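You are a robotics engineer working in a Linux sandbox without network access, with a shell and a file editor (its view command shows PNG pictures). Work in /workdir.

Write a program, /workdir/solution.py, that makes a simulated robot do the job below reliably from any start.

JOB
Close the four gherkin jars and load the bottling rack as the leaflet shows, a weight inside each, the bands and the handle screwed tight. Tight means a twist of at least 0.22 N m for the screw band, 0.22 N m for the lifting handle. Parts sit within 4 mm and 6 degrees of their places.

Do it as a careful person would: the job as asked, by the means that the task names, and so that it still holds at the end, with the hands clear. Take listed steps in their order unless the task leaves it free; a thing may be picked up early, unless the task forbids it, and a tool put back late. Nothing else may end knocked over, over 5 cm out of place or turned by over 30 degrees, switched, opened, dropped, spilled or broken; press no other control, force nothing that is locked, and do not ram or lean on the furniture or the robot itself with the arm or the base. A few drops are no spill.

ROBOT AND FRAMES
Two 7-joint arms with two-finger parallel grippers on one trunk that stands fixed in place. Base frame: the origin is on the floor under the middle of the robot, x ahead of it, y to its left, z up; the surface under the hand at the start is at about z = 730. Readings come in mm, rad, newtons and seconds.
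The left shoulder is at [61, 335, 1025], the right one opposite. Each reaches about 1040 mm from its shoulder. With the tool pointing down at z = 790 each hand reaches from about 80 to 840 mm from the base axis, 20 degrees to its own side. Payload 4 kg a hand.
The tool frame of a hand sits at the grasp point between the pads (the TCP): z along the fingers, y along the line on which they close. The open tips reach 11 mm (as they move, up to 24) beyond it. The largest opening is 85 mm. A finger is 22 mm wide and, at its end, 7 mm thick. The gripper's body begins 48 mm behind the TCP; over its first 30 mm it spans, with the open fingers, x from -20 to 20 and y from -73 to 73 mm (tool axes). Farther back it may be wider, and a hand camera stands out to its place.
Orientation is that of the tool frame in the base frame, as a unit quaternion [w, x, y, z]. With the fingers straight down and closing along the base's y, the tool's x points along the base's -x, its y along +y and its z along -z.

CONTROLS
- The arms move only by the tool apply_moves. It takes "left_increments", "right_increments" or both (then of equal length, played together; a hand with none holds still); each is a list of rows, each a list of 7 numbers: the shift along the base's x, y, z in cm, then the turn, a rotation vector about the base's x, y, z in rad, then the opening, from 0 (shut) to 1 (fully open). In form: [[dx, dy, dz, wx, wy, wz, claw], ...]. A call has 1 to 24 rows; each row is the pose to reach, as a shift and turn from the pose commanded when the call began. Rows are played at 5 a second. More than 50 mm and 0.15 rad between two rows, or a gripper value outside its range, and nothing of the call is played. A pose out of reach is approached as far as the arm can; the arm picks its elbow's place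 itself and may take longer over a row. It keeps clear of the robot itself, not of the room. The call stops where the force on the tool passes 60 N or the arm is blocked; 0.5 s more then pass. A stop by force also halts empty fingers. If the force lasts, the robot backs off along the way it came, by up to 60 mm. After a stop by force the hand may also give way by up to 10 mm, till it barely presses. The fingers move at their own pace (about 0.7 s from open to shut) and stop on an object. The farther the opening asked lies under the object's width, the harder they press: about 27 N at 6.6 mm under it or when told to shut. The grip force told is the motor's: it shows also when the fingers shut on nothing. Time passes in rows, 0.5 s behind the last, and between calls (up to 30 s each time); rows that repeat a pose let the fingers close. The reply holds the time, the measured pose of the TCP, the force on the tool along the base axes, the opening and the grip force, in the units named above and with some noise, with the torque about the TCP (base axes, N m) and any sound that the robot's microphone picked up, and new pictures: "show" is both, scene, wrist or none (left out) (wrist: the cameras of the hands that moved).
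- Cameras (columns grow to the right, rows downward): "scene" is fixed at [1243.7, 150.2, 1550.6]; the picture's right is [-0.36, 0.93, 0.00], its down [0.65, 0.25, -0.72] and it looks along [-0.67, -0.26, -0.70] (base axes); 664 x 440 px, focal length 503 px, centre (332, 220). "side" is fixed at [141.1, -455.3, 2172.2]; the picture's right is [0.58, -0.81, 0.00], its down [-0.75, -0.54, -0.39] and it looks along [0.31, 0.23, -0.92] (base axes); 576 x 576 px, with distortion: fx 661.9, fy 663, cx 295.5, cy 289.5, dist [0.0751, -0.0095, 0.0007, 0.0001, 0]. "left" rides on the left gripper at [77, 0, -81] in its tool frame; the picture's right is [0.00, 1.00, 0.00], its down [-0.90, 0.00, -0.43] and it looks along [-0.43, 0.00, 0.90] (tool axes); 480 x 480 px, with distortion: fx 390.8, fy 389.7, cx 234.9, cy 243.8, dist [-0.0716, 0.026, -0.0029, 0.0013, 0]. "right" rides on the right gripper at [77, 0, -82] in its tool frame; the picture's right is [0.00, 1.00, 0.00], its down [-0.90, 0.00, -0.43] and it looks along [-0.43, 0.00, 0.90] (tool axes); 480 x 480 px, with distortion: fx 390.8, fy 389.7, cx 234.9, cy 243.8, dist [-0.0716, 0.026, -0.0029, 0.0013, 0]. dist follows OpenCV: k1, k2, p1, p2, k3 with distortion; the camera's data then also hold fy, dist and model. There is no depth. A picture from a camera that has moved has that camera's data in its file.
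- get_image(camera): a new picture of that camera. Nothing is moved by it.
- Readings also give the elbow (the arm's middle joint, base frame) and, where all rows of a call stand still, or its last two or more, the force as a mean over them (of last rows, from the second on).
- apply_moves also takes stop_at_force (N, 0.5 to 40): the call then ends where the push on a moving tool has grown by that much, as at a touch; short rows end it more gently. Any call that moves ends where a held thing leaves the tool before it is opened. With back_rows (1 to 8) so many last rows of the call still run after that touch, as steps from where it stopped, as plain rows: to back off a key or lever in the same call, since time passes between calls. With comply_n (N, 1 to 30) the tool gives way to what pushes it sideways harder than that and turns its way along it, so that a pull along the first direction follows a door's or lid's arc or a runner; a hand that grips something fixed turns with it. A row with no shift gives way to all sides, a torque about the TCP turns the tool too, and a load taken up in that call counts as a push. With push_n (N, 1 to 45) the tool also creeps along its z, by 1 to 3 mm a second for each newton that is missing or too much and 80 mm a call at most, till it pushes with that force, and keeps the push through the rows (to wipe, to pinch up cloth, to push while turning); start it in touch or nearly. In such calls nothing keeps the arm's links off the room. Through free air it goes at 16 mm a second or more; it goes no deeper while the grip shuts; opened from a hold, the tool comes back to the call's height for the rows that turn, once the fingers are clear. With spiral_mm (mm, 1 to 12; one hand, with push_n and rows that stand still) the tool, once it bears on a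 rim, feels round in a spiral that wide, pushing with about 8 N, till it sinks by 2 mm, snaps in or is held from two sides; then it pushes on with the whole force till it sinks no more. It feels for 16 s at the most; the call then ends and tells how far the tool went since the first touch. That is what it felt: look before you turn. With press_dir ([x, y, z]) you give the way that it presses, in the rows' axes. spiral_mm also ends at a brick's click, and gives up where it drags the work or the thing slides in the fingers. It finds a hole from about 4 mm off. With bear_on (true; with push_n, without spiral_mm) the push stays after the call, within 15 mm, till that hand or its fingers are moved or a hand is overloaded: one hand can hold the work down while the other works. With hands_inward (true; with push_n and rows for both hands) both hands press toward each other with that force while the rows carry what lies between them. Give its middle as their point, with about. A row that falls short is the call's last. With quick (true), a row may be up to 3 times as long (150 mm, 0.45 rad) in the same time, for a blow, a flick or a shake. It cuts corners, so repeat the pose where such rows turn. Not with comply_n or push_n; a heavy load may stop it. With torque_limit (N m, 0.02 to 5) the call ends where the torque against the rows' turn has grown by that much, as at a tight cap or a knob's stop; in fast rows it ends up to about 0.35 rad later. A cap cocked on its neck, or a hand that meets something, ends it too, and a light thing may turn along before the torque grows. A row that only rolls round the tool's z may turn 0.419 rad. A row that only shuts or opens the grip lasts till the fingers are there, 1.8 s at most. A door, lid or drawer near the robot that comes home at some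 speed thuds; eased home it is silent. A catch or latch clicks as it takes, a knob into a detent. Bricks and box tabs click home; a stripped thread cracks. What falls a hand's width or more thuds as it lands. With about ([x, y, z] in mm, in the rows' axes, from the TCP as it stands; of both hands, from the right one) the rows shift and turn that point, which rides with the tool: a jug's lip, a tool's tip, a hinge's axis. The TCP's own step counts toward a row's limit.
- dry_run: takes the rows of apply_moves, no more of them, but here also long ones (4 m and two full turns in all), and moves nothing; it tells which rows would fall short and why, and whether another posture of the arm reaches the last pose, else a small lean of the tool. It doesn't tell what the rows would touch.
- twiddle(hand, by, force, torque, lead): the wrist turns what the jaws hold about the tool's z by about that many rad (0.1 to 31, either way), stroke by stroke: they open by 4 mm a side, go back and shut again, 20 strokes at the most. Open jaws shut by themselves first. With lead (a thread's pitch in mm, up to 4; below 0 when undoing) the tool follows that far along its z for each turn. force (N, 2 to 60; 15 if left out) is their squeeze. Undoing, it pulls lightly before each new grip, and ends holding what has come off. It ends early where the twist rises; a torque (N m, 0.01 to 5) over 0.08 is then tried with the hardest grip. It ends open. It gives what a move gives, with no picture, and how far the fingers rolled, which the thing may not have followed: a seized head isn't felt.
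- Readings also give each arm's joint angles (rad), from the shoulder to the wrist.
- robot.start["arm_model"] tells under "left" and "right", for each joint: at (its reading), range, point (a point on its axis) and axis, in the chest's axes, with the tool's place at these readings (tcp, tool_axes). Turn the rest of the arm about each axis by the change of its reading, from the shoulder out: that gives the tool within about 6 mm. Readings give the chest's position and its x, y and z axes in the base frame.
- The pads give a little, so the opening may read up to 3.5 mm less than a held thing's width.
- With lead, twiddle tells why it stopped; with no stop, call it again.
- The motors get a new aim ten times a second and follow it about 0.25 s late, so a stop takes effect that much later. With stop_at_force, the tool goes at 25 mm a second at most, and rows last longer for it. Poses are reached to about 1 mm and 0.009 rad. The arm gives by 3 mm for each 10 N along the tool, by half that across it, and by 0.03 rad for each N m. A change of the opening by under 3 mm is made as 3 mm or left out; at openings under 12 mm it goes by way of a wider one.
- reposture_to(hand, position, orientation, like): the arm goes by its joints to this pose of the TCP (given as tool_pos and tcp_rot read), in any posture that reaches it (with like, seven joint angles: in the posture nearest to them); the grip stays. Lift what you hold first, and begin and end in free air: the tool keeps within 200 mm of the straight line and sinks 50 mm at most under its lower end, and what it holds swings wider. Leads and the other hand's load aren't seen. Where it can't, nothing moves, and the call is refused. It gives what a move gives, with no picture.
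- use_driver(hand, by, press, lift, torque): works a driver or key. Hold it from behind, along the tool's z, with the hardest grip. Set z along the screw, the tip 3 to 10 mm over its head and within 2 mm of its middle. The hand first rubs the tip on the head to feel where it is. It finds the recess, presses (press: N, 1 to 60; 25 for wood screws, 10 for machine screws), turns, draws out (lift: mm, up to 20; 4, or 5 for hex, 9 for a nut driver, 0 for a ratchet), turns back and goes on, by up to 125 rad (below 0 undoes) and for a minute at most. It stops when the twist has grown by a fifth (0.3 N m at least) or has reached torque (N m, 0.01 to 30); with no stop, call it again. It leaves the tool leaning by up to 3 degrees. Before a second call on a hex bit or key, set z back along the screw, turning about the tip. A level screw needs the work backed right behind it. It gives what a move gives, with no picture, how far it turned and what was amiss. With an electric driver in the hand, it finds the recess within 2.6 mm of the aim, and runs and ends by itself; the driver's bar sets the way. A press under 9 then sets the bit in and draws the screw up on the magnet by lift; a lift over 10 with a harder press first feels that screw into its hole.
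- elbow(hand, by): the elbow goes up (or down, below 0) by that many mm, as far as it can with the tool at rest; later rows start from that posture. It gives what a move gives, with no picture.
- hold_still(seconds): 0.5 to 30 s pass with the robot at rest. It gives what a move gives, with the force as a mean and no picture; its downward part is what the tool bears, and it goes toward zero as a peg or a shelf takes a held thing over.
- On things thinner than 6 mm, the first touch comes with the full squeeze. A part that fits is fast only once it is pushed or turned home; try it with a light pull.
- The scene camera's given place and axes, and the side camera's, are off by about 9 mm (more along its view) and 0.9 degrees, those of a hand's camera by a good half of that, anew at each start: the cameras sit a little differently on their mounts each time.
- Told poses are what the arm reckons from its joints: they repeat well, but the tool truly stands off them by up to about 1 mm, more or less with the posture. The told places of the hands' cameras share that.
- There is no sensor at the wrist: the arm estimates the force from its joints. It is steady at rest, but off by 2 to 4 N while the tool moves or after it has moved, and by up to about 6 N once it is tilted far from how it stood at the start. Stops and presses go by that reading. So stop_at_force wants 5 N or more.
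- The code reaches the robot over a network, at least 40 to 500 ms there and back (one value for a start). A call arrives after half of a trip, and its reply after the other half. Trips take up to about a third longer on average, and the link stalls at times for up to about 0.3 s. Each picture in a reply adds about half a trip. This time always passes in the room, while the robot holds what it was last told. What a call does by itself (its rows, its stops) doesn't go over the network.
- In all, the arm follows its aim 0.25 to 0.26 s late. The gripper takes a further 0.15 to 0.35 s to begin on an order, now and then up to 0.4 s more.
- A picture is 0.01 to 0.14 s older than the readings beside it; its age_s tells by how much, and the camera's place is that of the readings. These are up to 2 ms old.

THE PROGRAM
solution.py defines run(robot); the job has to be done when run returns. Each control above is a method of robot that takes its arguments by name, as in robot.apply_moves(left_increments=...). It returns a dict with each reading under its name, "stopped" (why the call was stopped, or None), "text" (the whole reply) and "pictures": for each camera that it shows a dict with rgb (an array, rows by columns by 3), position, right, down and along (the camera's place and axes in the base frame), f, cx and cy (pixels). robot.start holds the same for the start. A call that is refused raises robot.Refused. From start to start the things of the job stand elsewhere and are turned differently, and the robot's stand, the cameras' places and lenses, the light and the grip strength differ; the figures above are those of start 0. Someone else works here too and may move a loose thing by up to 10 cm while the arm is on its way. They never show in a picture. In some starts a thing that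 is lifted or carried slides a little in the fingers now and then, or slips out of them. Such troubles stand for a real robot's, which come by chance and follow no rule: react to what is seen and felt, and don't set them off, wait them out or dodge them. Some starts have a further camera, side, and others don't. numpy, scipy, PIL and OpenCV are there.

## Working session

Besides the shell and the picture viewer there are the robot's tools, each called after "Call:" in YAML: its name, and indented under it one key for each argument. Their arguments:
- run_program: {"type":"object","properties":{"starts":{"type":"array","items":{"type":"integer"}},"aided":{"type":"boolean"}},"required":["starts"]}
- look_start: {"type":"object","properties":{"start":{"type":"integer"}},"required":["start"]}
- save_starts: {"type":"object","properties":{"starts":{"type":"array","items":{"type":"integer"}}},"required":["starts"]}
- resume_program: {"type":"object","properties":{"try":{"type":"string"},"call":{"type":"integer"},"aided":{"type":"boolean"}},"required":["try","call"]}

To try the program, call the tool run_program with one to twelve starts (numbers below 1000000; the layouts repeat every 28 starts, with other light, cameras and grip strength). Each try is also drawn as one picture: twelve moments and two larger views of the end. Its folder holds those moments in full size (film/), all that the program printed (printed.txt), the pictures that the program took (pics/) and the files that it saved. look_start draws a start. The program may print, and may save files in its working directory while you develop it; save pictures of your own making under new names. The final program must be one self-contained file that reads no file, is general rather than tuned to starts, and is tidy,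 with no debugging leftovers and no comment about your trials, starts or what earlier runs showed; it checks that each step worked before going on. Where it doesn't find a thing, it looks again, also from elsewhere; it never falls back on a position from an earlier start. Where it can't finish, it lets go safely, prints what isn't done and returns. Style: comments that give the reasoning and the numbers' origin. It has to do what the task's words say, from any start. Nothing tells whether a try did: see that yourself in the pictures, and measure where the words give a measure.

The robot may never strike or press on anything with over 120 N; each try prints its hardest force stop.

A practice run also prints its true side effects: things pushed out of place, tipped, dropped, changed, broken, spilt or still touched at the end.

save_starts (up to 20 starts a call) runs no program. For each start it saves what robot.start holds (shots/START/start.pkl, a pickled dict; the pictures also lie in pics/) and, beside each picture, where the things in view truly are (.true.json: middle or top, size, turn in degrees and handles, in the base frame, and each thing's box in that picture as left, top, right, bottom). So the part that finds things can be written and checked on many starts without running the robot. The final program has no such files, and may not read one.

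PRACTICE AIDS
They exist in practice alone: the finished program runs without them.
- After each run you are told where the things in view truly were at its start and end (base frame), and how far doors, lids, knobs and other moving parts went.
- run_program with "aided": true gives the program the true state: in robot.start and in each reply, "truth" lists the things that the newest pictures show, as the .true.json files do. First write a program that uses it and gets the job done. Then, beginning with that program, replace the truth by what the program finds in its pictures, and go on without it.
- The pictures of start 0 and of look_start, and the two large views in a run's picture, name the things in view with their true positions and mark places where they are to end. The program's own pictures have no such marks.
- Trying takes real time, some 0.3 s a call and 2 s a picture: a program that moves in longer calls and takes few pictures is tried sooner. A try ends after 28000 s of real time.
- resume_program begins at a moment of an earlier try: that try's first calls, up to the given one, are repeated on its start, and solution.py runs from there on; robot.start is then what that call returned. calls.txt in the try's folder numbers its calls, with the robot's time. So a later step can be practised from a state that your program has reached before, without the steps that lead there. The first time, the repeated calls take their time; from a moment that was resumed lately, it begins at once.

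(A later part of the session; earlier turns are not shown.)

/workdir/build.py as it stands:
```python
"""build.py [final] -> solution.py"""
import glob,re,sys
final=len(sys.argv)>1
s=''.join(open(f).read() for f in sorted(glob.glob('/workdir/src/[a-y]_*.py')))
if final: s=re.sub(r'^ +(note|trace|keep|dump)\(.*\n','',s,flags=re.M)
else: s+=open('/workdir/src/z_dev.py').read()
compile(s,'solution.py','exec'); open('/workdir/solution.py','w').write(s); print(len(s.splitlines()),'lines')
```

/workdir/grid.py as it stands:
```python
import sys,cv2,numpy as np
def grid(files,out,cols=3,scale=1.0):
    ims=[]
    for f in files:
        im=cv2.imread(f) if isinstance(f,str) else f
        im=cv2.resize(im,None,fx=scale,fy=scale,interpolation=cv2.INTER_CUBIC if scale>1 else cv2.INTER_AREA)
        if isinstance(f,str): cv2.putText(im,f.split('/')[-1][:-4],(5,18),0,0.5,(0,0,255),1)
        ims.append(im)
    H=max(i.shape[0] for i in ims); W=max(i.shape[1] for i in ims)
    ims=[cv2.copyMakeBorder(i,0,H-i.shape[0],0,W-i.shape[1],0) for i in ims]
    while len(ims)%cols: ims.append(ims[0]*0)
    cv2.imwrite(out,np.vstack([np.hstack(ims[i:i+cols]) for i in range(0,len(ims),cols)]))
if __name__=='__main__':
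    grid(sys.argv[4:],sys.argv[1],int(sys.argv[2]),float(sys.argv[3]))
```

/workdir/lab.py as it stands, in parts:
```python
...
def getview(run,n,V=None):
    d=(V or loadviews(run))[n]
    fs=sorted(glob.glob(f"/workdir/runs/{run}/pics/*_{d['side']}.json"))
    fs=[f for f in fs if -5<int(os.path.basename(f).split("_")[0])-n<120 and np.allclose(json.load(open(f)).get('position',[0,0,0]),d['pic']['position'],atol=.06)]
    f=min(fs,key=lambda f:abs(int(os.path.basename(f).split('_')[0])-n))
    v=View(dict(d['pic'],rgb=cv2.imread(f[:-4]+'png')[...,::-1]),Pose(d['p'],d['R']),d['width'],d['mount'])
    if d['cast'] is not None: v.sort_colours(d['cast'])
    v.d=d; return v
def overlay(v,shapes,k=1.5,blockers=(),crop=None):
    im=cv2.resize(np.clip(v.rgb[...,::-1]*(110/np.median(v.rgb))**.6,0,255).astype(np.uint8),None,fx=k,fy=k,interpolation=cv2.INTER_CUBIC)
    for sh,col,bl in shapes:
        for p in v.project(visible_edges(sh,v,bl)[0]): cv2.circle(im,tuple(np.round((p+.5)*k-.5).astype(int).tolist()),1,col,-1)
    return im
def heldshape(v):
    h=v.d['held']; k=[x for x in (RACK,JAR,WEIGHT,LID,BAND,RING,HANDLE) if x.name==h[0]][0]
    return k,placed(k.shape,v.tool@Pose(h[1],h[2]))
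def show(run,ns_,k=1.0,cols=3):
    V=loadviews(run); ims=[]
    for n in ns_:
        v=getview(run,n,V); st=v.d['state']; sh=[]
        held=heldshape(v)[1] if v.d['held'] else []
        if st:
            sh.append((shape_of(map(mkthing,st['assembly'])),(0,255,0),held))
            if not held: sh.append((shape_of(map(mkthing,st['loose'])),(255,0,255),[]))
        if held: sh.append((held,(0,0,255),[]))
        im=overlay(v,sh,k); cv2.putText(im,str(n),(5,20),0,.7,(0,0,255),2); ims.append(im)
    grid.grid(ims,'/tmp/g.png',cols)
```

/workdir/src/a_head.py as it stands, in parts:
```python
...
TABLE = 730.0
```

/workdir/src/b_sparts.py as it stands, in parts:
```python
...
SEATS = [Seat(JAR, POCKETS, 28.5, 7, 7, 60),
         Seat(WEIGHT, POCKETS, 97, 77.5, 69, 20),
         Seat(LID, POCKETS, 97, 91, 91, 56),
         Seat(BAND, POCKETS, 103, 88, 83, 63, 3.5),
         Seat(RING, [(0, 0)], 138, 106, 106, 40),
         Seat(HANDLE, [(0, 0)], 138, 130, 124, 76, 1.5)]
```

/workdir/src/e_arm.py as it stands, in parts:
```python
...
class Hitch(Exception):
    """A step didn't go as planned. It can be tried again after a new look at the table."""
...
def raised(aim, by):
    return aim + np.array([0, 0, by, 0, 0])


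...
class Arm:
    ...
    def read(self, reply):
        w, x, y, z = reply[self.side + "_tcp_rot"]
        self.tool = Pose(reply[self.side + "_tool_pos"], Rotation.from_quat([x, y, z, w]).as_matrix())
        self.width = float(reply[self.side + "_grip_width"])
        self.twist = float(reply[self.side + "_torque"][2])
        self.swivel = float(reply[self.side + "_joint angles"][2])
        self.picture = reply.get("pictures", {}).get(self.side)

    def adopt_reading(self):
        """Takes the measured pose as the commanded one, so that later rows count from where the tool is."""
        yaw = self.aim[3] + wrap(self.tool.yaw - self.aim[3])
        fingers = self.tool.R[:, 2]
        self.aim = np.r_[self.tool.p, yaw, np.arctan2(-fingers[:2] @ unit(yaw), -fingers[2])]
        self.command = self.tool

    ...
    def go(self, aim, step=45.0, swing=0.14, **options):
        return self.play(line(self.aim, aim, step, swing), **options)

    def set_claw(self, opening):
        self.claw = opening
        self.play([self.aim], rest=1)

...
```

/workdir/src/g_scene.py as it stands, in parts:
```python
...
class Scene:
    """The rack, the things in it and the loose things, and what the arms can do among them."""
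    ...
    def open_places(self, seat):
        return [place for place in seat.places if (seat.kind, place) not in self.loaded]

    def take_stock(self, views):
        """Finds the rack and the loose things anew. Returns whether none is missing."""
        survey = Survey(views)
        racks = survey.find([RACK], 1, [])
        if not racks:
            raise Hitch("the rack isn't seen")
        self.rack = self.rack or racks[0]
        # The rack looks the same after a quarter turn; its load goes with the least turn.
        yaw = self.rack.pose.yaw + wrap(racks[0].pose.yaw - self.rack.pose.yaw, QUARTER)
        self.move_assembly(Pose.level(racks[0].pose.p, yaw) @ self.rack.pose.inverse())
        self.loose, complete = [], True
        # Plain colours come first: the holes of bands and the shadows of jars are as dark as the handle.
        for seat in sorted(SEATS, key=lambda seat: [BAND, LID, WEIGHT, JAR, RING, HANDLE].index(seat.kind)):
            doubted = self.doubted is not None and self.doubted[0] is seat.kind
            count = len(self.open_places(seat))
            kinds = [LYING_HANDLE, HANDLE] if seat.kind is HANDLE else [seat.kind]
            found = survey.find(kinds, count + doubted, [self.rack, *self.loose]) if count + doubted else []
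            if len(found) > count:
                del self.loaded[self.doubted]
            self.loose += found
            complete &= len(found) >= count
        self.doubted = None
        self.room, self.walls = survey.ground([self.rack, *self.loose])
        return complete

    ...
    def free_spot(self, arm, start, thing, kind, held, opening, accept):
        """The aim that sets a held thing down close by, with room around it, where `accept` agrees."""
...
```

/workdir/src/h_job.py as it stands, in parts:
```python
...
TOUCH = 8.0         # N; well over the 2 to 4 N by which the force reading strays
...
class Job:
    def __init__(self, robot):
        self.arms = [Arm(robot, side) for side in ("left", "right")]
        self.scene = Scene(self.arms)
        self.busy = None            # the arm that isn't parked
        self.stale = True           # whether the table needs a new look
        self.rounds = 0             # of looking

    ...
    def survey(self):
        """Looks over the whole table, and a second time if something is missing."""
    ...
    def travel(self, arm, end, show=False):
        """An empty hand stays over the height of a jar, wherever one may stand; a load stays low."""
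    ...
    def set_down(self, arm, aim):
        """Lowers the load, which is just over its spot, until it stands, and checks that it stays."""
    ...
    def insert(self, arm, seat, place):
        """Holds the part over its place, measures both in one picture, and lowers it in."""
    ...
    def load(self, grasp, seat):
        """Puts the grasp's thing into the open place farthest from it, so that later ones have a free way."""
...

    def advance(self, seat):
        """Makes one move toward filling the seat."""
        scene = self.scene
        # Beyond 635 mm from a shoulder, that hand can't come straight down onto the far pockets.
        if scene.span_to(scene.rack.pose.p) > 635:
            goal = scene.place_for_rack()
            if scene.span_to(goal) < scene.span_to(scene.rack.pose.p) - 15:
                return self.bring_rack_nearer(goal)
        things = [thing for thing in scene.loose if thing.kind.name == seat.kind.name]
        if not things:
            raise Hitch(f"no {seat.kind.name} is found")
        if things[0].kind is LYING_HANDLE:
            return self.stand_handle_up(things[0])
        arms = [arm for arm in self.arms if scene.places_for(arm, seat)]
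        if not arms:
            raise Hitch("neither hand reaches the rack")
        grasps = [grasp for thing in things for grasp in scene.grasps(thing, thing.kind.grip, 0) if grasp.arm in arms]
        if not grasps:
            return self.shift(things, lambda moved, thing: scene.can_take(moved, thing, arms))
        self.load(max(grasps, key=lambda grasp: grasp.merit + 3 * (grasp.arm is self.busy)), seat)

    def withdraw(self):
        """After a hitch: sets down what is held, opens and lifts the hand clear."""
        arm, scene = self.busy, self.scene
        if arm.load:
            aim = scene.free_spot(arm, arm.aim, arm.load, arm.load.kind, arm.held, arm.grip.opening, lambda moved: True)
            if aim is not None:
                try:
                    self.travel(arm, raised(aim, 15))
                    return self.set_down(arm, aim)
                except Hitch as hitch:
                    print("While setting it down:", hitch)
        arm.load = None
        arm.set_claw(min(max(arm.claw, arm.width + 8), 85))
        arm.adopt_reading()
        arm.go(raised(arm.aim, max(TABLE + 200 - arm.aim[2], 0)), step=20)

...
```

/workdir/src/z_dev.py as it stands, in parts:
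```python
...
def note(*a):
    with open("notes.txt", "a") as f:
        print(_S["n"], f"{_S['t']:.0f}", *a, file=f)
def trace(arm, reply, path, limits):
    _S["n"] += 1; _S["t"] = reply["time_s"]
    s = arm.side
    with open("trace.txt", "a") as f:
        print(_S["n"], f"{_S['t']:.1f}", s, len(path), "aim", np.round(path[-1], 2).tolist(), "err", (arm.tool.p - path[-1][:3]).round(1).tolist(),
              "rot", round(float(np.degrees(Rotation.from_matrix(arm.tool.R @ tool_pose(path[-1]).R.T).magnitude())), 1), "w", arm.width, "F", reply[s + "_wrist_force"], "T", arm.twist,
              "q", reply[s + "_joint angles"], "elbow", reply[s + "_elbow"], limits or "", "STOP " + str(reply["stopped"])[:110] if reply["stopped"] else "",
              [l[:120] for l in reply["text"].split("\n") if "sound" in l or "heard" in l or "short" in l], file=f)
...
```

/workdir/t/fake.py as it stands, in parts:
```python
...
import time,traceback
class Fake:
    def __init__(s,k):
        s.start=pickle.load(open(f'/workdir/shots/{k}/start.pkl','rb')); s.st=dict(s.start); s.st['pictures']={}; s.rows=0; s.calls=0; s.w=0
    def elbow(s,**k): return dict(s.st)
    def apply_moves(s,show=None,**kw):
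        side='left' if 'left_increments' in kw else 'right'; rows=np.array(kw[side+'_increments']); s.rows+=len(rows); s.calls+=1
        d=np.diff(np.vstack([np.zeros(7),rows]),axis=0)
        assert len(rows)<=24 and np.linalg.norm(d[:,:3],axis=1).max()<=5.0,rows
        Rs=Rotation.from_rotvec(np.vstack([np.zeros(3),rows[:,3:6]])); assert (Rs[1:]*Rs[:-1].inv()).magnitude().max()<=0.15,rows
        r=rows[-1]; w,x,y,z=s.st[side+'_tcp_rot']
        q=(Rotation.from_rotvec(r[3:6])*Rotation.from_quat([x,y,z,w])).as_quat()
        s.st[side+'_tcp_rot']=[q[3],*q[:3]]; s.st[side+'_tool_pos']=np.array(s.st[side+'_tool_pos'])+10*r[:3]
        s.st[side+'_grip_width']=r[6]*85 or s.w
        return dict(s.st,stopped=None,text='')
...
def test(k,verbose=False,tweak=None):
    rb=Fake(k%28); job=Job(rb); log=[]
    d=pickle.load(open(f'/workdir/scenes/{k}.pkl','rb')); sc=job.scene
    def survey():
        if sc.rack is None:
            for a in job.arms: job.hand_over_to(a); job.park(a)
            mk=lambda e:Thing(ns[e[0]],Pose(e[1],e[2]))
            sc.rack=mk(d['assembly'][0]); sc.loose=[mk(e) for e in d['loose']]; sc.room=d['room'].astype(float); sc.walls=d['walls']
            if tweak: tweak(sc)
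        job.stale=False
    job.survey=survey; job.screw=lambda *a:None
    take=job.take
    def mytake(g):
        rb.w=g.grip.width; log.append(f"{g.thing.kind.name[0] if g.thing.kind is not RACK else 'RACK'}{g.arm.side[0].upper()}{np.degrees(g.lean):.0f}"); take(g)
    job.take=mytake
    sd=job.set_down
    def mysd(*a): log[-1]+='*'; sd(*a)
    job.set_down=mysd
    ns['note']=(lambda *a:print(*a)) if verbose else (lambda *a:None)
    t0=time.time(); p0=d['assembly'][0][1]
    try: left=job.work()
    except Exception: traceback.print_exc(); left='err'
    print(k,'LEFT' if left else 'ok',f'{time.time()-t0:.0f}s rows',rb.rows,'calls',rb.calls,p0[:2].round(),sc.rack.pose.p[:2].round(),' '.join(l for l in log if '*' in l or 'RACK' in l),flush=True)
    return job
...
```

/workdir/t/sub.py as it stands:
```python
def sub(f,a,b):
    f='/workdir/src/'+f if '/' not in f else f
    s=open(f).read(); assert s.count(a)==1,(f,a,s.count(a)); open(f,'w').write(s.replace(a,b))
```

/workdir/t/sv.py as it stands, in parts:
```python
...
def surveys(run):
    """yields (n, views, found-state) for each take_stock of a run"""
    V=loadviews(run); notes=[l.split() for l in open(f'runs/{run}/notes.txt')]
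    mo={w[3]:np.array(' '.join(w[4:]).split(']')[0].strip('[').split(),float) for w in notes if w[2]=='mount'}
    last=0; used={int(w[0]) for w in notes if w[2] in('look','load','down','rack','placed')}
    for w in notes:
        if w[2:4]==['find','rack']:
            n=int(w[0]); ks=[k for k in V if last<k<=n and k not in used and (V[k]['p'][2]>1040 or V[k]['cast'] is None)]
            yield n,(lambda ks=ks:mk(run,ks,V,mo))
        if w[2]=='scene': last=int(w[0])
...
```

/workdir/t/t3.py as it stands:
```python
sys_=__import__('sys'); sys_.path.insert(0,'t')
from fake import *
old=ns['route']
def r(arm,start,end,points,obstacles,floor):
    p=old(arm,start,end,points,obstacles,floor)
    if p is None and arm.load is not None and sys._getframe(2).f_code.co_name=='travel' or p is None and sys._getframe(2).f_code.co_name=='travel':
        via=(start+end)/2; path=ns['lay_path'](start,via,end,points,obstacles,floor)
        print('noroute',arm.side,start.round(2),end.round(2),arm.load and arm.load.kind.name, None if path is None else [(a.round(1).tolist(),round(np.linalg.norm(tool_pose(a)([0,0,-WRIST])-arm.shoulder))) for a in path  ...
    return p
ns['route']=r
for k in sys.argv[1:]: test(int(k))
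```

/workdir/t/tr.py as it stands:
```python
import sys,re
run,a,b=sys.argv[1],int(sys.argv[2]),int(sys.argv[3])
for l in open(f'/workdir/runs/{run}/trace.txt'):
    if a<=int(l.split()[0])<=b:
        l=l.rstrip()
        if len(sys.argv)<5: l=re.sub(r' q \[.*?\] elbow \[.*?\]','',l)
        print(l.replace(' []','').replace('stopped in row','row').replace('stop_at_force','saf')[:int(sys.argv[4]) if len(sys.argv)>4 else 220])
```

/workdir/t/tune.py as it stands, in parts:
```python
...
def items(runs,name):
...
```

```bash
cd /workdir; python3 - <<'E'
import sys; sys.path.insert(0,'t')
from sub import sub
s=open('src/h_job.py').read()
a=s.index('    def withdraw(self):')
s=s[:a]+'''    def put_back(self):
        """Sets what is still held down on the nearest free spot."""
        arm = self.busy
        if arm.load:
            aim = self.scene.free_spot(arm, arm.aim, arm.load, arm.load.kind, arm.held, arm.grip.opening, lambda _: True)
            if aim is None:
                raise Hitch(f"there is no room for the {arm.load.kind.name}")
            self.travel(arm, raised(aim, 15))
            self.set_down(arm, aim)

    def withdraw(self):
        """Opens the hand and lifts it clear. What it still holds is first lowered until it rests on something."""
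        arm = self.busy
        if arm.load:
            arm.go(raised(arm.aim, TABLE - (arm.tool @ arm.held).p[2]), step=6, stop_at_force=TOUCH)
        arm.load = None
        arm.set_claw(min(max(arm.claw, arm.width + 8), 85))
        arm.adopt_reading()
        arm.go(raised(arm.aim, max(TABLE + 220 - arm.aim[2], 0)), step=20)

    def attempt(self, step, *arguments):
        """Runs a step, and tells whether it went through."""
        try:
            step(*arguments)
        except (Hitch, self.robot.Refused) as hitch:
            print("Setback:", hitch)
            note("HITCH", hitch)
            return False
        return True

    def work(self):
        """Goes on until the rack is full, or until five tries in a row have come to nothing."""
        scene = self.scene
        # The job has 18 parts; fetching some and clearing the way takes up to as many moves again.
        for _ in range(80):
            if scene.setbacks == 5 or not (self.stale or scene.open_seats()):
                break
            if self.attempt(self.advance):
                scene.setbacks = 0
            else:
                self.attempt(self.put_back)
                self.attempt(self.withdraw)
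                self.stale = True
                scene.setbacks += 1
        self.attempt(self.park, self.busy)


def run(robot):
    job = Job(robot)
    job.work()
    left = [f"{len(job.scene.open_places(seat))} x {seat.kind.name}" for seat in job.scene.open_seats()]
    print("Not done: " + ", ".join(left) if left else "The rack is loaded, with the bands and the handle tight.")
'''
open('src/h_job.py','w').write(s)
sub('h_job.py','''    def advance(self, seat):
        """Makes one move toward filling the seat."""
        scene = self.scene
''','''    def advance(self):
        """Makes one move toward filling the first open seat."""
        scene = self.scene
        if self.stale:
            self.survey()
        if not scene.open_seats():
            return
        seat = scene.open_seats()[0]
''')
sub('h_job.py','''        self.arms = [Arm(robot, side) for side in ("left", "right")]
        self.scene = Scene(self.arms)
        self.busy = None            # the arm that isn't parked''','''        self.robot = robot
        self.arms = [Arm(robot, side) for side in ("left", "right")]
        self.scene = Scene(self.arms)
        self.busy = self.arms[0]    # the arm that isn't parked''')
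sub('g_scene.py','''    def take_stock(''','''    def open_seats(self):
        return [seat for seat in SEATS if self.open_places(seat)]

    def take_stock(''')
sub('/workdir/t/fake.py',"try: left=job.work()","try: job.work(); left=sc.open_seats()")
sub('/workdir/t/fake.py',"class Fake:\n","class Fake:\n    class Refused(Exception): pass\n")
E
python3 t/t3.py 1 2 3 7 12 14 17 23 25 6 9 13 2>&1 | cut -c1-200; python3 build.py
cat > t/rep.py <<'E'
"""rep.py run... : short report"""
import sys,glob,re,numpy as np
for pat in sys.argv[1:]:
  for d in sorted(glob.glob(f'/workdir/runs/{pat}*'),key=lambda d:int(d.split('start')[1])):
    L=[l.rstrip() for l in open(d+'/notes.txt')]; W=[l.split() for l in L]
    mn={}
    for w in W:
        k=w[2]
        if k=='look': mn.setdefault('look',[]).append(float(w[5]))
        if k in('load','placed','down'): mn.setdefault(k,[]).append(float(w[4]))
        if k=='rack': mn.setdefault(k,[]).append(float(w[3]))
    print('==',d.split('/')[-1],{k:min(v) for k,v in mn.items()},'leans',sorted({int(w[w.index('lean')+1]) for w in W if w[2]=='look'}))
    for l,w in zip(L,W):
        k=w[2]; show=k in('HITCH','not','slip')
        if k=='insert': show=abs(float(w[-1]))>2
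        if k=='load':
            v=[np.array(x.split(),float) for x in re.findall(r'\[(.*?)\]',l)]; show=np.abs(v[0]).max()>1.8 or float(w[w.index('slid')+1])>float(w[4])+.04
        if k in('look','down'): v=[np.array(x.split(),float) for x in re.findall(r'\[(.*?)\]',l)]; show=np.abs(v[-1]).max()>4
        if k=='rack': show=np.abs(np.array(re.findall(r'\[(.*?)\]',l)[0].split(),float)).max()>3.5
        if show: print('  ',re.sub(r' +',' ',l)[:150])
E
```

```text
1 ok 3s rows 1698 calls 210 [800. -82.] [570.   0.] jR0* hR0* jL0* RACKR24 RACKR12 RACKR12 RACKR0 jL24* wL35* hR50*
2 ok 2s rows 1602 calls 194 [660.  -1.] [560. -10.] bR0* RACKR12 RACKR0 wL35* lL35* bR24* hR0* hR50*
3 ok 3s rows 1771 calls 212 [ 670. -115.] [550. -30.] lR0* lR0* jL0* RACKR0 RACKR0 jR24* jL35* wL12* hR0* hR50*
7 ok 3s rows 1592 calls 194 [772.  89.] [550.  20.] jL0* wL0* RACKL12 RACKL12 RACKL0 jL24* lL12* hR50*
12 ok 3s rows 1617 calls 195 [ 661. -102.] [530. -50.] bR0* RACKR0 RACKR0 jL24* wR24* lR12* lL12* hR50*
14 ok 3s rows 1699 calls 210 [ 704. -103.] [580.   0.] lL0* lL0* lL0* RACKR0 RACKR0 RACKR0 jL24* jL45* bR12* hR50*
17 ok 3s rows 1767 calls 216 [819.  33.] [600.   0.] wL0* wR0* hR0* bL0* RACKL24 RACKL12 RACKL12 jL12* lL12* hL50*
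23 ok 3s rows 1750 calls 220 [714.  -8.] [570.   0.] wR0* wR0* lL0* RACKL12 RACKL0 jL12* jL12* lL12* bL35* hR0* hR50*
25 ok 3s rows 1688 calls 201 [ 596. -165.] [ 490. -100.] wR0* RACKR0 RACKR0 jL12* jL12* jR24* bR45* hL12* hL50*
6 ok 2s rows 1507 calls 179 [630.   1.] [570.   0.] RACKR0 jL12* wL12* wL12* bL24* hR50*
9 ok 3s rows 1604 calls 196 [612. -13.] [570.   0.] jR0* jL0* RACKL0 jL12* jR24* lL12* hR0* hR50*
13 ok 3s rows 1652 calls 191 [ 553. -123.] [520. -60.] lL0* RACKL0 jL24* wL24* wL24* hR0* hR50*
1494 lines
```

Call:
run_program:
  starts: [29,42,2,17,25,35]

```text
start 29: the program ran to its end; ended at 1019 s after 359 calls; force stops 0; side effects: none; picture: runs/017_start29/film.png
truly, at the start (base frame, mm): bottling rack middle [799.0, -82.0, 799.0], turned 97.0 degrees; square gherkin jar middle [468.0, -21.0, 775.0], turned 106.0 degrees; pickle weight middle [451.0, -199.0, 740.0], turned -166.0 degrees; glass lid middle [480.0, 225.0, 736.0], turned -142.0 degrees; square gherkin jar middle [641.0, 50.0, 775.0], turned 97.0 degrees; pickle weight middle [621.0, 141.0, 740.0], turned -26.0 degrees; glass lid middle [560.0, -250.0, 736.0], turned 50.0 degrees; square gherkin jar middle [841.0, 273.0, 775.0], turned -144.0 degrees; pickle weight middle [655.0, 250.0, 740.0], turned -27.0 degrees; glass lid middle [560.0, 221.0, 736.0], turned 78.0 degrees; square gherkin jar middle [740.0, 366.0, 775.0], turned 56.0 degrees; pickle weight middle [881.0, 109.0, 740.0], turned 170.0 degrees; glass lid middle [592.0, 374.0, 736.0], turned -39.0 degrees; hold-down ring middle [470.0, -447.0, 739.0], turned -169.0 degrees; screw band middle [693.0, -289.0, 741.0], turned 72.0 degrees; screw band middle [447.0, -308.0, 741.0], turned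 74.0 degrees
truly, at the end (base frame, mm): bottling rack middle [572.0, 0.0, 799.0], turned 99.0 degrees; square gherkin jar middle [626.0, -39.0, 782.0], turned -171.0 degrees; pickle weight middle [612.0, 54.0, 809.0], turned 142.0 degrees; glass lid middle [625.0, -40.0, 827.0], turned -113.0 degrees; square gherkin jar middle [532.0, -54.0, 782.0], turned 99.0 degrees; pickle weight middle [626.0, -38.0, 809.0], turned -99.0 degrees; glass lid middle [612.0, 54.0, 827.0], turned -39.0 degrees; square gherkin jar middle [612.0, 53.0, 782.0], turned 98.0 degrees; pickle weight middle [531.0, -55.0, 809.0], turned 9.0 degrees; glass lid middle [532.0, -54.0, 827.0], turned 111.0 degrees; square gherkin jar middle [518.0, 38.0, 782.0], turned 99.0 degrees; pickle weight middle [519.0, 38.0, 809.0], turned 151.0 degrees; glass lid middle [519.0, 38.0, 827.0], turned -73.0 degrees; hold-down ring middle [572.0, -1.0, 845.0], turned -171.0 degrees; screw band middle [532.0, -54.0, 824.0], turned -113.0 degrees; screw band middle [612.0, 53.0, 824.0], turned -125.0 degrees
The rack is loaded, with the bands and the handle tight.

start 42: the program ran to its end; ended at 1457 s after 441 calls; force stops 0; side effects: none; picture: runs/017_start42/film.png
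truly, at the start (base frame, mm): bottling rack middle [705.0, -103.0, 799.0], turned -84.0 degrees; square gherkin jar middle [739.0, 256.0, 775.0], turned 58.0 degrees; pickle weight middle [610.0, 387.0, 740.0], turned -177.0 degrees; glass lid middle [659.0, 55.0, 736.0], turned 153.0 degrees; square gherkin jar middle [842.0, 234.0, 775.0], turned -6.0 degrees; pickle weight middle [698.0, 432.0, 740.0], turned -72.0 degrees; glass lid middle [487.0, 46.0, 736.0], turned -52.0 degrees; square gherkin jar middle [936.0, 61.0, 775.0], turned 173.0 degrees; pickle weight middle [540.0, 396.0, 740.0], turned -21.0 degrees; glass lid middle [742.0, 343.0, 736.0], turned 43.0 degrees; square gherkin jar middle [628.0, 226.0, 775.0], turned -54.0 degrees; pickle weight middle [532.0, 312.0, 740.0], turned -141.0 degrees; glass lid middle [580.0, 115.0, 736.0], turned -120.0 degrees; hold-down ring middle [581.0, -529.0, 739.0], turned -100.0 degrees; screw band middle [590.0, -290.0, 741.0], turned -104.0 degrees; screw band middle [758.0, -311.0, 741.0], turned 39.0 degrees
truly, at the end (base frame, mm): bottling rack middle [578.0, -1.0, 799.0], turned -97.0 degrees; square gherkin jar middle [537.0, 52.0, 782.0], turned 85.0 degrees; pickle weight middle [610.0, 387.0, 740.0], turned -177.0 degrees; glass lid middle [661.0, 320.0, 736.0], turned 123.0 degrees; square gherkin jar middle [603.0, -54.0, 783.0], turned -1.0 degrees; pickle weight middle [698.0, 432.0, 740.0], turned -72.0 degrees; glass lid middle [520.0, 181.0, 736.0], turned -51.0 degrees; square gherkin jar middle [630.0, 41.0, 782.0], turned 174.0 degrees; pickle weight middle [540.0, 396.0, 740.0], turned -21.0 degrees; glass lid middle [742.0, 343.0, 736.0], turned 43.0 degrees; square gherkin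 jar middle [526.0, -41.0, 782.0], turned -6.0 degrees; pickle weight middle [532.0, 312.0, 740.0], turned -141.0 degrees; glass lid middle [701.0, 140.0, 736.0], turned -135.0 degrees; hold-down ring middle [581.0, -529.0, 739.0], turned -100.0 degrees; screw band middle [590.0, -290.0, 741.0], turned -104.0 degrees; screw band middle [758.0, -311.0, 741.0], turned 39.0 degrees
Setback: the jar slipped out of the fingers
Setback: the hand didn't arrive
Setback: the jar doesn't go in
Setback: the jar slipped out of the fingers
Setback: the hand didn't arrive
Setback: the hand didn't arrive
Setback: no jar is found
Setback: no jar is found
Setback: no jar is found
Setback: no jar is found
Setback: no jar is found
Not done: 1 x jar, 4 x weight, 4 x lid, 4 x band, 1 x ring, 1 x handle

start 2: the program ran to its end; ended at 1341 s after 460 calls; force stops 0; side effects: none; picture: runs/017_start2/film.png
truly, at the start (base frame, mm): bottling rack middle [660.0, 0.0, 799.0], turned -90.0 degrees; square gherkin jar middle [723.0, 178.0, 775.0], turned -30.0 degrees; pickle weight middle [869.0, 27.0, 740.0], turned -51.0 degrees; glass lid middle [617.0, 317.0, 736.0], turned 9.0 degrees; square gherkin jar middle [699.0, 353.0, 775.0], turned 25.0 degrees; pickle weight middle [462.0, 313.0, 740.0], turned 140.0 degrees; glass lid middle [566.0, 181.0, 736.0], turned 83.0 degrees; square gherkin jar middle [596.0, 537.0, 775.0], turned -180.0 degrees; pickle weight middle [737.0, 537.0, 740.0], turned 58.0 degrees; glass lid middle [920.0, 434.0, 736.0], turned -71.0 degrees; square gherkin jar middle [569.0, 406.0, 775.0], turned 141.0 degrees; pickle weight middle [466.0, 117.0, 740.0], turned 74.0 degrees; glass lid middle [474.0, 506.0, 736.0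], turned 72.0 degrees; hold-down ring middle [630.0, -394.0, 739.0], turned 94.0 degrees; screw band middle [488.0, -50.0, 741.0], turned 85.0 degrees; screw band middle [832.0, -67.0, 741.0], turned 170.0 degrees
truly, at the end (base frame, mm): bottling rack middle [561.0, -10.0, 799.0], turned -94.0 degrees; square gherkin jar middle [518.0, 41.0, 782.0], turned -4.0 degrees; pickle weight middle [610.0, 32.0, 809.0], turned -141.0 degrees; glass lid middle [518.0, 41.0, 827.0], turned -24.0 degrees; square gherkin jar middle [611.0, 33.0, 782.0], turned -93.0 degrees; pickle weight middle [605.0, -62.0, 809.0], turned -142.0 degrees; glass lid middle [512.0, -53.0, 827.0], turned 83.0 degrees; square gherkin jar middle [604.0, -61.0, 782.0], turned 176.0 degrees; pickle weight middle [518.0, 40.0, 809.0], turned 9.0 degrees; glass lid middle [612.0, 32.0, 827.0], turned 171.0 degrees; square gherkin jar middle [511.0, -54.0, 782.0], turned 86.0 degrees; pickle weight middle [512.0, -55.0, 809.0], turned 118.0 degrees; glass lid middle [604.0, -62.0, 827.0], turned 121.0 degrees; hold-down ring middle [560.0, -10.0, 845.0], turned 85.0 degrees; screw band middle [611.0, 33.0, 824.0], turned -131.0 degrees; screw band middle [604.0, -61.0, 824.0], turned -165.0 degrees
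Setback: the jar doesn't go in
Setback: the lid slipped out of the fingers
Setback: the band doesn't go in
The rack is loaded, with the bands and the handle tight.

start 17: the program ran to its end; ended at 1148 s after 328 calls; force stops 0; side effects: none; picture: runs/017_start17/film.png
truly, at the start (base frame, mm): bottling rack middle [820.0, 32.0, 799.0], turned -147.0 degrees; square gherkin jar middle [759.0, 260.0, 775.0], turned 4.0 degrees; pickle weight middle [622.0, -91.0, 740.0], turned -111.0 degrees; glass lid middle [565.0, 131.0, 736.0], turned 148.0 degrees; square gherkin jar middle [495.0, 248.0, 775.0], turned 1.0 degrees; pickle weight middle [495.0, 98.0, 740.0], turned -6.0 degrees; glass lid middle [674.0, 207.0, 736.0], turned -123.0 degrees; square gherkin jar middle [614.0, 529.0, 775.0], turned -155.0 degrees; pickle weight middle [533.0, 378.0, 740.0], turned -167.0 degrees; glass lid middle [786.0, 394.0, 736.0], turned -2.0 degrees; square gherkin jar middle [661.0, 387.0, 775.0], turned -138.0 degrees; pickle weight middle [557.0, 28.0, 740.0], turned 86.0 degrees; glass lid middle [523.0, 458.0, 736.0], turned -14.0 degrees; hold-down ring middle [531.0, -371.0, 739.0], turned -66.0 degrees; screw band middle [640.0, 32.0, 741.0], turned 146.0 degrees; screw band middle [731.0, -267.0, 741.0], turned -47.0 degrees
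truly, at the end (base frame, mm): bottling rack middle [601.0, -1.0, 799.0], turned -153.0 degrees; square gherkin jar middle [622.0, 62.0, 782.0], turned -62.0 degrees; pickle weight middle [623.0, 62.0, 809.0], turned 174.0 degrees; glass lid middle [565.0, 131.0, 736.0], turned 148.0 degrees; square gherkin jar middle [580.0, -65.0, 782.0], turned 27.0 degrees; pickle weight middle [664.0, -24.0, 809.0], turned 52.0 degrees; glass lid middle [674.0, 207.0, 736.0], turned -123.0 degrees; square gherkin jar middle [665.0, -23.0, 782.0], turned -153.0 degrees; pickle weight middle [549.0, -26.0, 769.0], turned -162.0 degrees; glass lid middle [786.0, 394.0, 736.0], turned -2.0 degrees; square gherkin jar middle [538.0, 20.0, 782.0], turned -155.0 degrees; pickle weight middle [580.0, -65.0, 809.0], turned 140.0 degrees; glass lid middle [523.0, 458.0, 736.0], turned -14.0 degrees; hold-down ring middle [531.0, -371.0, 739.0], turned -66.0 degrees; screw band middle [621.0, 298.0, 741.0], turned 85.0 degrees; screw band middle [731.0, -267.0, 741.0], turned -47.0 degrees
Setback: the fingers met something on the way to the handle
Setback: the weight slipped out of the fingers
Setback: no weight is found
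Setback: no weight is found
Setback: no weight is found
Setback: no weight is found
Setback: no weight is found
Not done: 1 x weight, 4 x lid, 4 x band, 1 x ring, 1 x handle

start 25: the program ran to its end; ended at 1696 s after 449 calls; force stops 0; side effects: none; picture: runs/017_start25/film.png
truly, at the start (base frame, mm): bottling rack middle [596.0, -166.0, 799.0], turned -94.0 degrees; square gherkin jar middle [663.0, 8.0, 775.0], turned -151.0 degrees; pickle weight middle [448.0, -63.0, 740.0], turned -158.0 degrees; glass lid middle [424.0, -248.0, 736.0], turned 25.0 degrees; square gherkin jar middle [759.0, 55.0, 775.0], turned 76.0 degrees; pickle weight middle [402.0, 228.0, 740.0], turned 85.0 degrees; glass lid middle [557.0, 110.0, 736.0], turned -162.0 degrees; square gherkin jar middle [818.0, -161.0, 775.0], turned 58.0 degrees; pickle weight middle [407.0, 135.0, 740.0], turned -3.0 degrees; glass lid middle [629.0, 151.0, 736.0], turned 1.0 degrees; square gherkin jar middle [824.0, 274.0, 775.0], turned 148.0 degrees; pickle weight middle [542.0, 193.0, 740.0], turned -90.0 degrees; glass lid middle [469.0, 103.0, 736.0], turned 90.0 degrees; hold-down ring middle [477.0, -544.0, 739.0], turned -128.0 degrees; screw band middle [516.0, -339.0, 741.0], turned 36.0 degrees; screw band middle [608.0, -369.0, 741.0], turned -84.0 degrees
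truly, at the end (base frame, mm): bottling rack middle [425.0, -51.0, 799.0], turned -134.0 degrees; square gherkin jar middle [348.0, -44.0, 788.0], turned 140.0 degrees; pickle weight middle [420.0, -340.0, 740.0], turned -158.0 degrees; glass lid middle [424.0, -248.0, 736.0], turned 25.0 degrees; square gherkin jar middle [424.0, 15.0, 782.0], turned 47.0 degrees; pickle weight middle [402.0, 228.0, 740.0], turned 85.0 degrees; glass lid middle [557.0, 110.0, 736.0], turned -162.0 degrees; square gherkin jar middle [600.0, -161.0, 775.0], turned 58.0 degrees; pickle weight middle [407.0, 135.0, 740.0], turned -3.0 degrees; glass lid middle [629.0, 151.0, 736.0], turned 1.0 degrees; square gherkin jar middle [491.0, -50.0, 782.0], turned 137.0 degrees; pickle weight middle [542.0, 193.0, 740.0], turned -90.0 degrees; glass lid middle [469.0, 103.0, 736.0], turned 90.0 degrees; hold-down ring middle [477.0, -544.0, 739.0], turned -128.0 degrees; screw band middle [516.0, -339.0, 741.0], turned 36.0 degrees; screw band middle [608.0, -369.0, 741.0], turned -84.0 degrees
Setback: the jar slipped out of the fingers
Setback: the hand didn't arrive
Setback: the hand didn't arrive
Setback: the hand didn't arrive
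Setback: the jar didn't stay where it was set down
Setback: the hand didn't arrive
Setback: the rack isn't where it was
Setback: the hand didn't arrive
Setback: the hand didn't arrive
Setback: the hand didn't arrive
Setback: the rack isn't seen
Not done: 2 x jar, 4 x weight, 4 x lid, 4 x band, 1 x ring, 1 x handle

start 35: the program ran to its end; ended at 1462 s after 442 calls; force stops 0; side effects: gr glass lid broken; picture: runs/017_start35/film.png
truly, at the start (base frame, mm): bottling rack middle [773.0, 89.0, 799.0], turned 11.0 degrees; square gherkin jar middle [648.0, 267.0, 775.0], turned -165.0 degrees; pickle weight middle [628.0, 36.0, 740.0], turned 18.0 degrees; glass lid middle [388.0, -219.0, 736.0], turned 83.0 degrees; square gherkin jar middle [488.0, 55.0, 775.0], turned -63.0 degrees; pickle weight middle [479.0, 244.0, 740.0], turned 32.0 degrees; glass lid middle [425.0, 477.0, 736.0], turned 146.0 degrees; square gherkin jar middle [847.0, 269.0, 775.0], turned 164.0 degrees; pickle weight middle [678.0, 455.0, 740.0], turned -165.0 degrees; glass lid middle [496.0, 321.0, 736.0], turned 51.0 degrees; square gherkin jar middle [582.0, 533.0, 775.0], turned -141.0 degrees; pickle weight middle [484.0, 137.0, 740.0], turned 172.0 degrees; glass lid middle [781.0, 411.0, 736.0], turned -90.0 degrees; hold-down ring middle [482.0, -361.0, 739.0], turned -179.0 degrees; screw band middle [559.0, -196.0, 741.0], turned -179.0 degrees; screw band middle [663.0, -101.0, 741.0], turned -49.0 degrees
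truly, at the end (base frame, mm): bottling rack middle [551.0, 20.0, 799.0], turned 9.0 degrees; square gherkin jar middle [497.0, 59.0, 782.0], turned -172.0 degrees; pickle weight middle [512.0, -35.0, 809.0], turned 38.0 degrees; glass lid middle [-5997.0, 1805.0, -60001.0], turned 118.0 degrees; square gherkin jar middle [605.0, -20.0, 782.0], turned -81.0 degrees; pickle weight middle [604.0, -19.0, 809.0], turned 125.0 degrees; glass lid middle [1060.0, 305.0, 736.0], turned 134.0 degrees; square gherkin jar middle [591.0, 73.0, 782.0], turned 99.0 degrees; pickle weight middle [497.0, 58.0, 809.0], turned 152.0 degrees; glass lid middle [604.0, -19.0, 827.0], turned 82.0 degrees; square gherkin jar middle [513.0, -35.0, 782.0], turned -171.0 degrees; pickle weight middle [591.0, 73.0, 809.0], turned 163.0 degrees; glass lid middle [512.0, -35.0, 827.0], turned -80.0 degrees; hold-down ring middle [482.0, -361.0, 739.0], turned -179.0 degrees; screw band middle [559.0, -196.0, 741.0], turned -179.0 degrees; screw band middle [663.0, -101.0, 741.0], turned -49.0 degrees
Setback: the fingers didn't get hold of the weight
Setback: the jar slipped out of the fingers
Setback: the lid slipped out of the fingers
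Setback: the lid slipped out of the fingers
Setback: the lid slipped out of the fingers
Setback: no lid is found
Setback: no lid is found
Setback: no lid is found
Setback: no lid is found
Setback: no lid is found
Not done: 3 x lid, 4 x band, 1 x ring, 1 x handle
```

```bash
cd /workdir; python3 t/rep.py 017 | grep -v -E "no (jar|weight|lid) is found" | cut -c1-130
```

```text
== 017_start2 {'look': 0.6, 'down': 0.64, 'rack': 0.59, 'load': 0.42, 'placed': 0.43} leans [0, 12, 35, 50]
   66 228 load jar 0.43 [ 2.7 -2.97 0. ] -0.0 slid 0.41 [ 2.5 -0. -1.2] 4.4
   67 232 insert jar (47, 47) try 0 proud 4.1
   69 237 insert jar (47, 47) try 1 proud 3.9
   71 242 insert jar (47, 47) try 2 proud 4.1
   72 244 HITCH the jar doesn't go in
   155 498 HITCH the lid slipped out of the fingers
   200 644 load lid 0.51 [ 4.3 1.53 -0. ] -0.0 slid 0.55 [-5.1 0. 6.1] 2.0
   201 647 insert lid (47, -47) try 0 proud 3.3
   202 648 load lid 0.54 [ 0.46 -1.12 0. ] -0.0 slid 0.7 [-3.9 0. 3.6] 0.0
   271 821 not tight [ 0. -0. 0.06 0.1 0.22 0.24 0.24 0.2 0.1 -0. ]
   329 969 insert band (-47, -47) try 0 proud 3.2
   331 974 insert band (-47, -47) try 1 proud 3.2
   333 979 insert band (-47, -47) try 2 proud 3.2
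   334 980 HITCH the band doesn't go in
== 017_start17 {'look': 0.59, 'down': 0.53, 'rack': 0.63, 'load': 0.53, 'placed': 0.46} leans [0, 12, 24]
   40 144 HITCH the fingers met something on the way to the handle
   72 255 rack 0.7 [ 5.39 -2.52] -2.92
   118 393 down jar 0.53 [9.9 0.3] -16.9
   129 429 HITCH the weight slipped out of the fingers
== 017_start25 {'look': 0.59, 'down': 0.36, 'rack': 0.28, 'load': 0.39, 'placed': 0.61} leans [0, 12, 24]
   50 184 HITCH the jar slipped out of the fingers
   92 361 HITCH the hand didn't arrive
   96 372 down jar 0.39 [-11.2 0.1] 12.8
   131 530 HITCH the hand didn't arrive
   186 746 HITCH the hand didn't arrive
   190 757 down jar 0.36 [-11.1 4.7] 12.0
   190 757 HITCH the jar didn't stay where it was set down
   225 913 HITCH the hand didn't arrive
   278 1122 load jar 0.39 [-3.38 0.21 0. ] 0.0 slid 0.48 [1.7 0. 3.5] 3.9
   278 1122 rack 0.28 [4.65 5.72] 3.94
   278 1122 HITCH the rack isn't where it was
   317 1288 HITCH the hand didn't arrive
   356 1453 HITCH the hand didn't arrive
   360 1464 down jar 0.38 [-8.1 6.6] 13.6
   395 1619 HITCH the hand didn't arrive
   416 1684 HITCH the rack isn't seen
== 017_start29 {'look': 0.6, 'down': 0.55, 'rack': 0.57, 'load': 0.43, 'placed': 0.44} leans [0, 12, 24, 35, 50]
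   183 536 load band 0.74 [-0.28 0.6 0. ] -0.0 slid 0.79 [ 0.8 -0. -1.3] 0.7
   317 879 down handle 0.71 [ 0.7 -4.2] 0.5
== 017_start35 {'look': 0.62, 'down': 0.62, 'rack': 0.59, 'load': 0.51, 'placed': 0.43} leans [0, 12, 24]
   34 118 HITCH the fingers didn't get hold of the weight
   108 342 HITCH the jar slipped out of the fingers
   171 535 HITCH the lid slipped out of the fingers
   206 671 HITCH the lid slipped out of the fingers
   242 817 HITCH the lid slipped out of the fingers
== 017_start42 {'look': 0.57, 'down': 0.55, 'rack': 0.46, 'load': 0.37, 'placed': 0.54} leans [0, 12, 24, 45]
   70 204 rack 0.63 [ 7.59 -2.22] -3.54
   82 247 load jar 0.37 [-3.08 1.17 0. ] 0.0 slid 0.38 [-1.9 -0. 4.9] 3.6
   83 250 HITCH the jar slipped out of the fingers
   101 320 HITCH the hand didn't arrive
   145 463 insert jar (-47, -47) try 0 proud 39.6
   147 466 insert jar (-47, -47) try 1 proud 39.8
   148 467 load jar 0.41 [ 2.54 0.62 -0. ] 0.0 slid 0.48 [-3.9 0. 3. ] 6.7
   149 468 insert jar (-47, -47) try 2 proud 38.3
   150 470 HITCH the jar doesn't go in
   151 472 HITCH the jar slipped out of the fingers
   184 601 HITCH the hand didn't arrive
   227 765 HITCH the hand didn't arrive
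```

```bash
cd /workdir; cat > t/slips.py <<'E'
import sys,glob,re
for pat in sys.argv[1:]:
  for d in sorted(glob.glob(f'/workdir/runs/{pat}*')):
    T=open(d+'/trace.txt').read().splitlines()
    for i,l in enumerate(T):
        if 'left the tool' in l:
            print(d.split('/')[-1])
            for m in T[i-1:i+1]:
                m=re.sub(r' q \[.*?\] elbow \[.*?\]| rot [\d.]+| T [-\d.]+|; the commanded.*?\[|\(\w+ hand\): the held thing left the tool','',m); print('   ',m.replace(' []','')[:230])
E
python3 t/slips.py 017
```

```text
017_start17
    128 424.5 left 2 aim [531.57, 377.9, 768.98, 3.14, 0.0] err [-0.2, -0.2, -0.5] w 13.6 F [0.3, -0.4, 1.1]  
    129 429.0 left 22 aim [579.83, -64.7, 879.5, 3.84, 0.0] err [-4.1, 5.9, 3.5] w 0.0 F [0.7, -0.2, 0.5]  STOP stopped in row 19 ]
017_start2
    154 496.0 left 2 aim [565.34, 180.65, 756.61, 2.93, 0.0] err [0.6, 0.1, 0.2] w 46.4 F [0.2, 0.6, 2.0]  
    155 497.6 left 20 aim [511.6, -53.3, 867.8, 3.33, 0.0] err [-33.5, 201.1, -94.6] w 25.3 F [0.6, -0.4, -0.5]  STOP stopped in row 5 ]
017_start35
    107 339.8 left 2 aim [840.61, 270.06, 821.22, 3.12, 0.42] err [0.2, -0.6, 0.1] w 45.3 F [-0.3, 0.2, 1.0]  
    108 341.8 left 8 aim [714.31, 279.52, 836.3, 3.12, 0.42] err [3.7, -0.1, 1.1] w 26.4 F [-0.2, 0.0, -1.0]  STOP stopped in row 7 ]
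017_start35
    170 529.6 left 2 aim [425.22, 478.13, 756.61, 3.56, 0.0] err [-0.2, -0.1, -0.0] w 46.5 F [-1.1, 0.9, -0.7]  
    171 535.4 left 24 aim [610.9, 6.59, 879.71, 3.47, 0.0] err [0.2, -0.4, -0.0] w 33.9 F [-0.8, 1.7, -1.1]  STOP stopped in row 24 ]
017_start35
    205 668.3 right 2 aim [387.25, -219.14, 756.61, -3.14, 0.0] err [0.5, -0.3, -0.1] w 45.9 F [0.7, -0.2, -1.7]  
    206 671.1 right 24 aim [589.66, 73.52, 867.5, -4.43, 0.0] err [-247.6, -50.5, -88.2] w 28.8 F [0.8, -0.3, -2.2]  STOP stopped in row 11 'heard: crash']
017_start35
    241 814.8 left 24 aim [604.9, -18.91, 867.5, 3.46, 0.0] err [-0.3, 0.1, -0.3] w 45.9 F [-0.9, 1.4, -0.5]  
    242 817.1 left 7 aim [603.43, -20.62, 843.5, 3.46, 0.0] err [1.0, 0.1, 13.8] w 0.0 F [-1.5, 0.5, -0.4] {'stop_at_force': 8.0} STOP stopped in row 5 ]
```

```bash
cd /workdir; python3 t/tr.py 017_start25 47 51; python3 t/tr.py 017_start25 88 93 330; echo; python3 t/tr.py 017_start42 80 84;  python3 t/tr.py 017_start42 100 102 330; grep -E "^(46|47|4[89]|8[0-9]|9[0-2]) " runs/017_start25/notes.txt | grep -v find | cut -c1-250
```

```text
47 171.2 right 12 aim [662.14, 8.23, 885.72, -2.62, 0.0] err [-0.8, -0.0, -0.1] rot 0.2 w 70.3 F [-2.2, 1.6, -0.5] T -0.03  
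48 176.0 right 7 aim [662.04, 9.45, 796.22, -2.65, 0.0] err [-0.2, -0.2, -0.0] rot 0.4 w 70.3 F [0.7, -0.5, 1.6] T -0.05 {'saf': 8.0} 
49 178.4 right 2 aim [662.04, 9.45, 796.22, -2.65, 0.0] err [0.4, -0.5, 0.9] rot 0.3 w 52.0 F [-0.7, -1.0, 2.0] T -0.05  
50 183.9 right 23 aim [440.37, -142.01, 839.6, -3.22, -0.0] err [0.3, 1.6, 5.8] rot 0.6 w 45.1 F [-2.5, 0.8, 11.0] T -0.02  
51 186.1 right 2 aim [440.37, -142.01, 839.6, -3.22, -0.0] err [0.1, 1.5, 5.9] rot 0.6 w 52.8 F [0.1, 0.2, 0.6] T 0.03  
88 345.1 left 6 aim [658.0, 41.4, 882.0, 2.89, 0.2] err [-0.7, 0.1, -2.0] rot 0.1 w 68.4 F [1.1, -1.3, 0.7] T 0.06 q [0.529, 0.838, 0.129, 1.136, -0.07, 0.972, -0.162] elbow [333.0, 177.1, 1306.1]  
89 347.5 left 6 aim [660.54, 40.5, 885.72, 2.89, 0.0] err [-0.7, 0.2, -2.4] rot 0.3 w 71.5 F [0.8, -0.2, -0.3] T 0.06 q [0.483, 1.005, 0.112, 0.749, -0.098, 1.388, -0.15] elbow [378.0, 170.0, 1249.0]  
90 352.4 left 7 aim [660.35, 40.22, 796.22, 2.9, 0.0] err [0.5, -0.1, -0.0] rot 0.3 w 71.5 F [1.7, 0.0, 0.5] T 0.06 q [0.485, 1.098, 0.106, 0.834, -0.101, 1.22, -0.162] elbow [394.0, 160.1, 1216.1] {'saf': 8.0} 
91 355.3 left 2 aim [660.35, 40.22, 796.22, 2.9, 0.0] err [0.4, -0.6, 0.7] rot 0.3 w 52.0 F [1.2, -0.2, 0.5] T 0.07 q [0.485, 1.096, 0.108, 0.836, -0.101, 1.22, -0.164] elbow [394.0, 160.2, 1217.0]  
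92 361.0 left 24 aim [440.62, -141.53, 839.4, 3.06, -0.0] err [15.7, -2.6, 28.0] rot 2.0 w 52.0 F [15.0, 0.1, 33.3] T -0.08 q [0.951, 0.862, 0.157, 1.11, -0.12, 1.148, -0.728] elbow [251.1, 73.1, 1298.1]  
93 366.4 left 22 aim [640.55, 39.56, 811.9, 3.06, -0.0] err [0.7, -0.3, -0.3] rot 0.4 w 52.0 F [0.4, 0.5, -2.3] T 0.05 q [0.518, 1.033, 0.148, 0.93, -0.138, 1.196, -0.309] elbow [376.7, 155.2, 1239.9]  

80 240.9 left 7 aim [739.8, 255.91, 796.22, 2.58, 0.0] err [0.0, 0.1, -0.7] rot 0.1 w 70.3 F [1.7, -0.3, 0.0] T 0.15 {'saf': 8.0} 
81 242.8 left 2 aim [739.8, 255.91, 796.22, 2.58, 0.0] err [0.1, -0.1, 0.4] rot 0.1 w 52.1 F [1.6, 0.2, 0.6] T 0.15  
82 246.7 left 16 aim [638.92, -47.24, 839.1, 3.2, -0.0] err [0.9, 0.1, 1.5] rot 0.5 w 46.9 F [3.2, 0.0, 0.2] T 0.06  
83 249.9 left 11 aim [639.64, -45.68, 799.59, 3.2, -0.0] err [-1.8, 0.6, 7.6] rot 0.5 w 45.9 F [0.8, -1.0, -2.9] T 0.07 {'saf': 8.0} STOP row 11 (left hand): the force on the tool changed by as much as was asked; the com
84 251.3 left 2 aim [639.64, -45.68, 807.17, 3.2, -0.0] err [-0.8, -0.0, 1.3] rot 0.6 w 54.5 F [1.0, -0.9, -0.8] T 0.02  
100 301.1 right 15 aim [510.0, -450.0, 970.0, -3.39, 0.0] err [-5.5, 3.9, -13.4] rot 1.0 w 85.1 F [0.8, -1.9, 1.1] T 0.12 q [0.08, 0.468, 0.515, 1.6, -0.255, 1.15, 0.257] elbow [252.0, -321.0, 1399.0]  
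101 320.4 right 22 aim [739.78, -41.97, 888.42, -3.13, 0.21] err [-5.4, 4.7, -13.3] rot 1.1 w 68.3 F [0.3, -0.2, 1.1] T 0.07 q [0.497, 1.061, 0.201, 0.677, -0.11, 1.225, -0.36] elbow [385.9, -159.0, 1229.0]  
102 321.9 right 2 aim [739.78, -41.97, 888.42, -3.13, 0.21] err [-5.4, 4.6, -13.3] rot 1.1 w 76.6 F [0.3, -0.1, 1.0] T 0.07 q [0.497, 1.061, 0.201, 0.677, -0.11, 1.225, -0.36] elbow [385.9, -159.0, 1229.0]  
46 167 rack 0.73 [0.88 1.46] -0.21
47 171 look jar right 0.67 [662.    9.5] [-0.1  1.2] -1.8 lean 0 merit 7.1
81 301 scene [('rack', 491, -98), ('band', 608, -368), ('band', 516, -338), ('band', 632, -546), ('band', 637, -663), ('lid', 557, 110), ('lid', 630, 150), ('lid', 470, 103), ('lid', 424, -247), ('weight', 419, -339), ('weight', 542, 192), ('weight',
81 301 elbow left 0.29 [0.  0.2 0. ]
82 331 look jar left 0.64 [759.6  54.8] [ 0.8 -0.5] -0.3 lean 12 merit 8.7
88 345 down jar 0.64 [0.5 0.5] 0.8
89 348 look jar left 0.61 [660.4  40.2] [-0.2 -0.3] 0.8 lean 0 merit 6.9
92 361 HITCH the hand didn't arrive
```

```bash
cd /workdir; python3 - <<'E'
from lab import *
import glob,json
ims=[]
def near(run,side,p):
    out=[]
    for f in sorted(glob.glob(f'runs/{run}/pics/*_{side}.json')):
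        out.append((int(os.path.basename(f).split('_')[0]),f))
    return out
for run,n in [('017_start42',82),('017_start2',66),('017_start2',200),('017_start25',278),('017_start42',148)]:
    v=getview(run,n); ims.append(overlay(v,[(heldshape(v)[1],(0,0,255),[])],1)); cv2.putText(ims[-1],f'{run} {n} w{v.opening}',(5,20),0,.6,(0,0,255),2)
fs=[f for k,f in near('017_start25','right',0) if 50<=k<=56]; print(fs)
ims.append(cv2.imread(fs[0][:-4]+'png')); 
grid.grid(ims,'/tmp/g.png',3)
E
```

```text
['runs/017_start25/pics/056_right.json']
```

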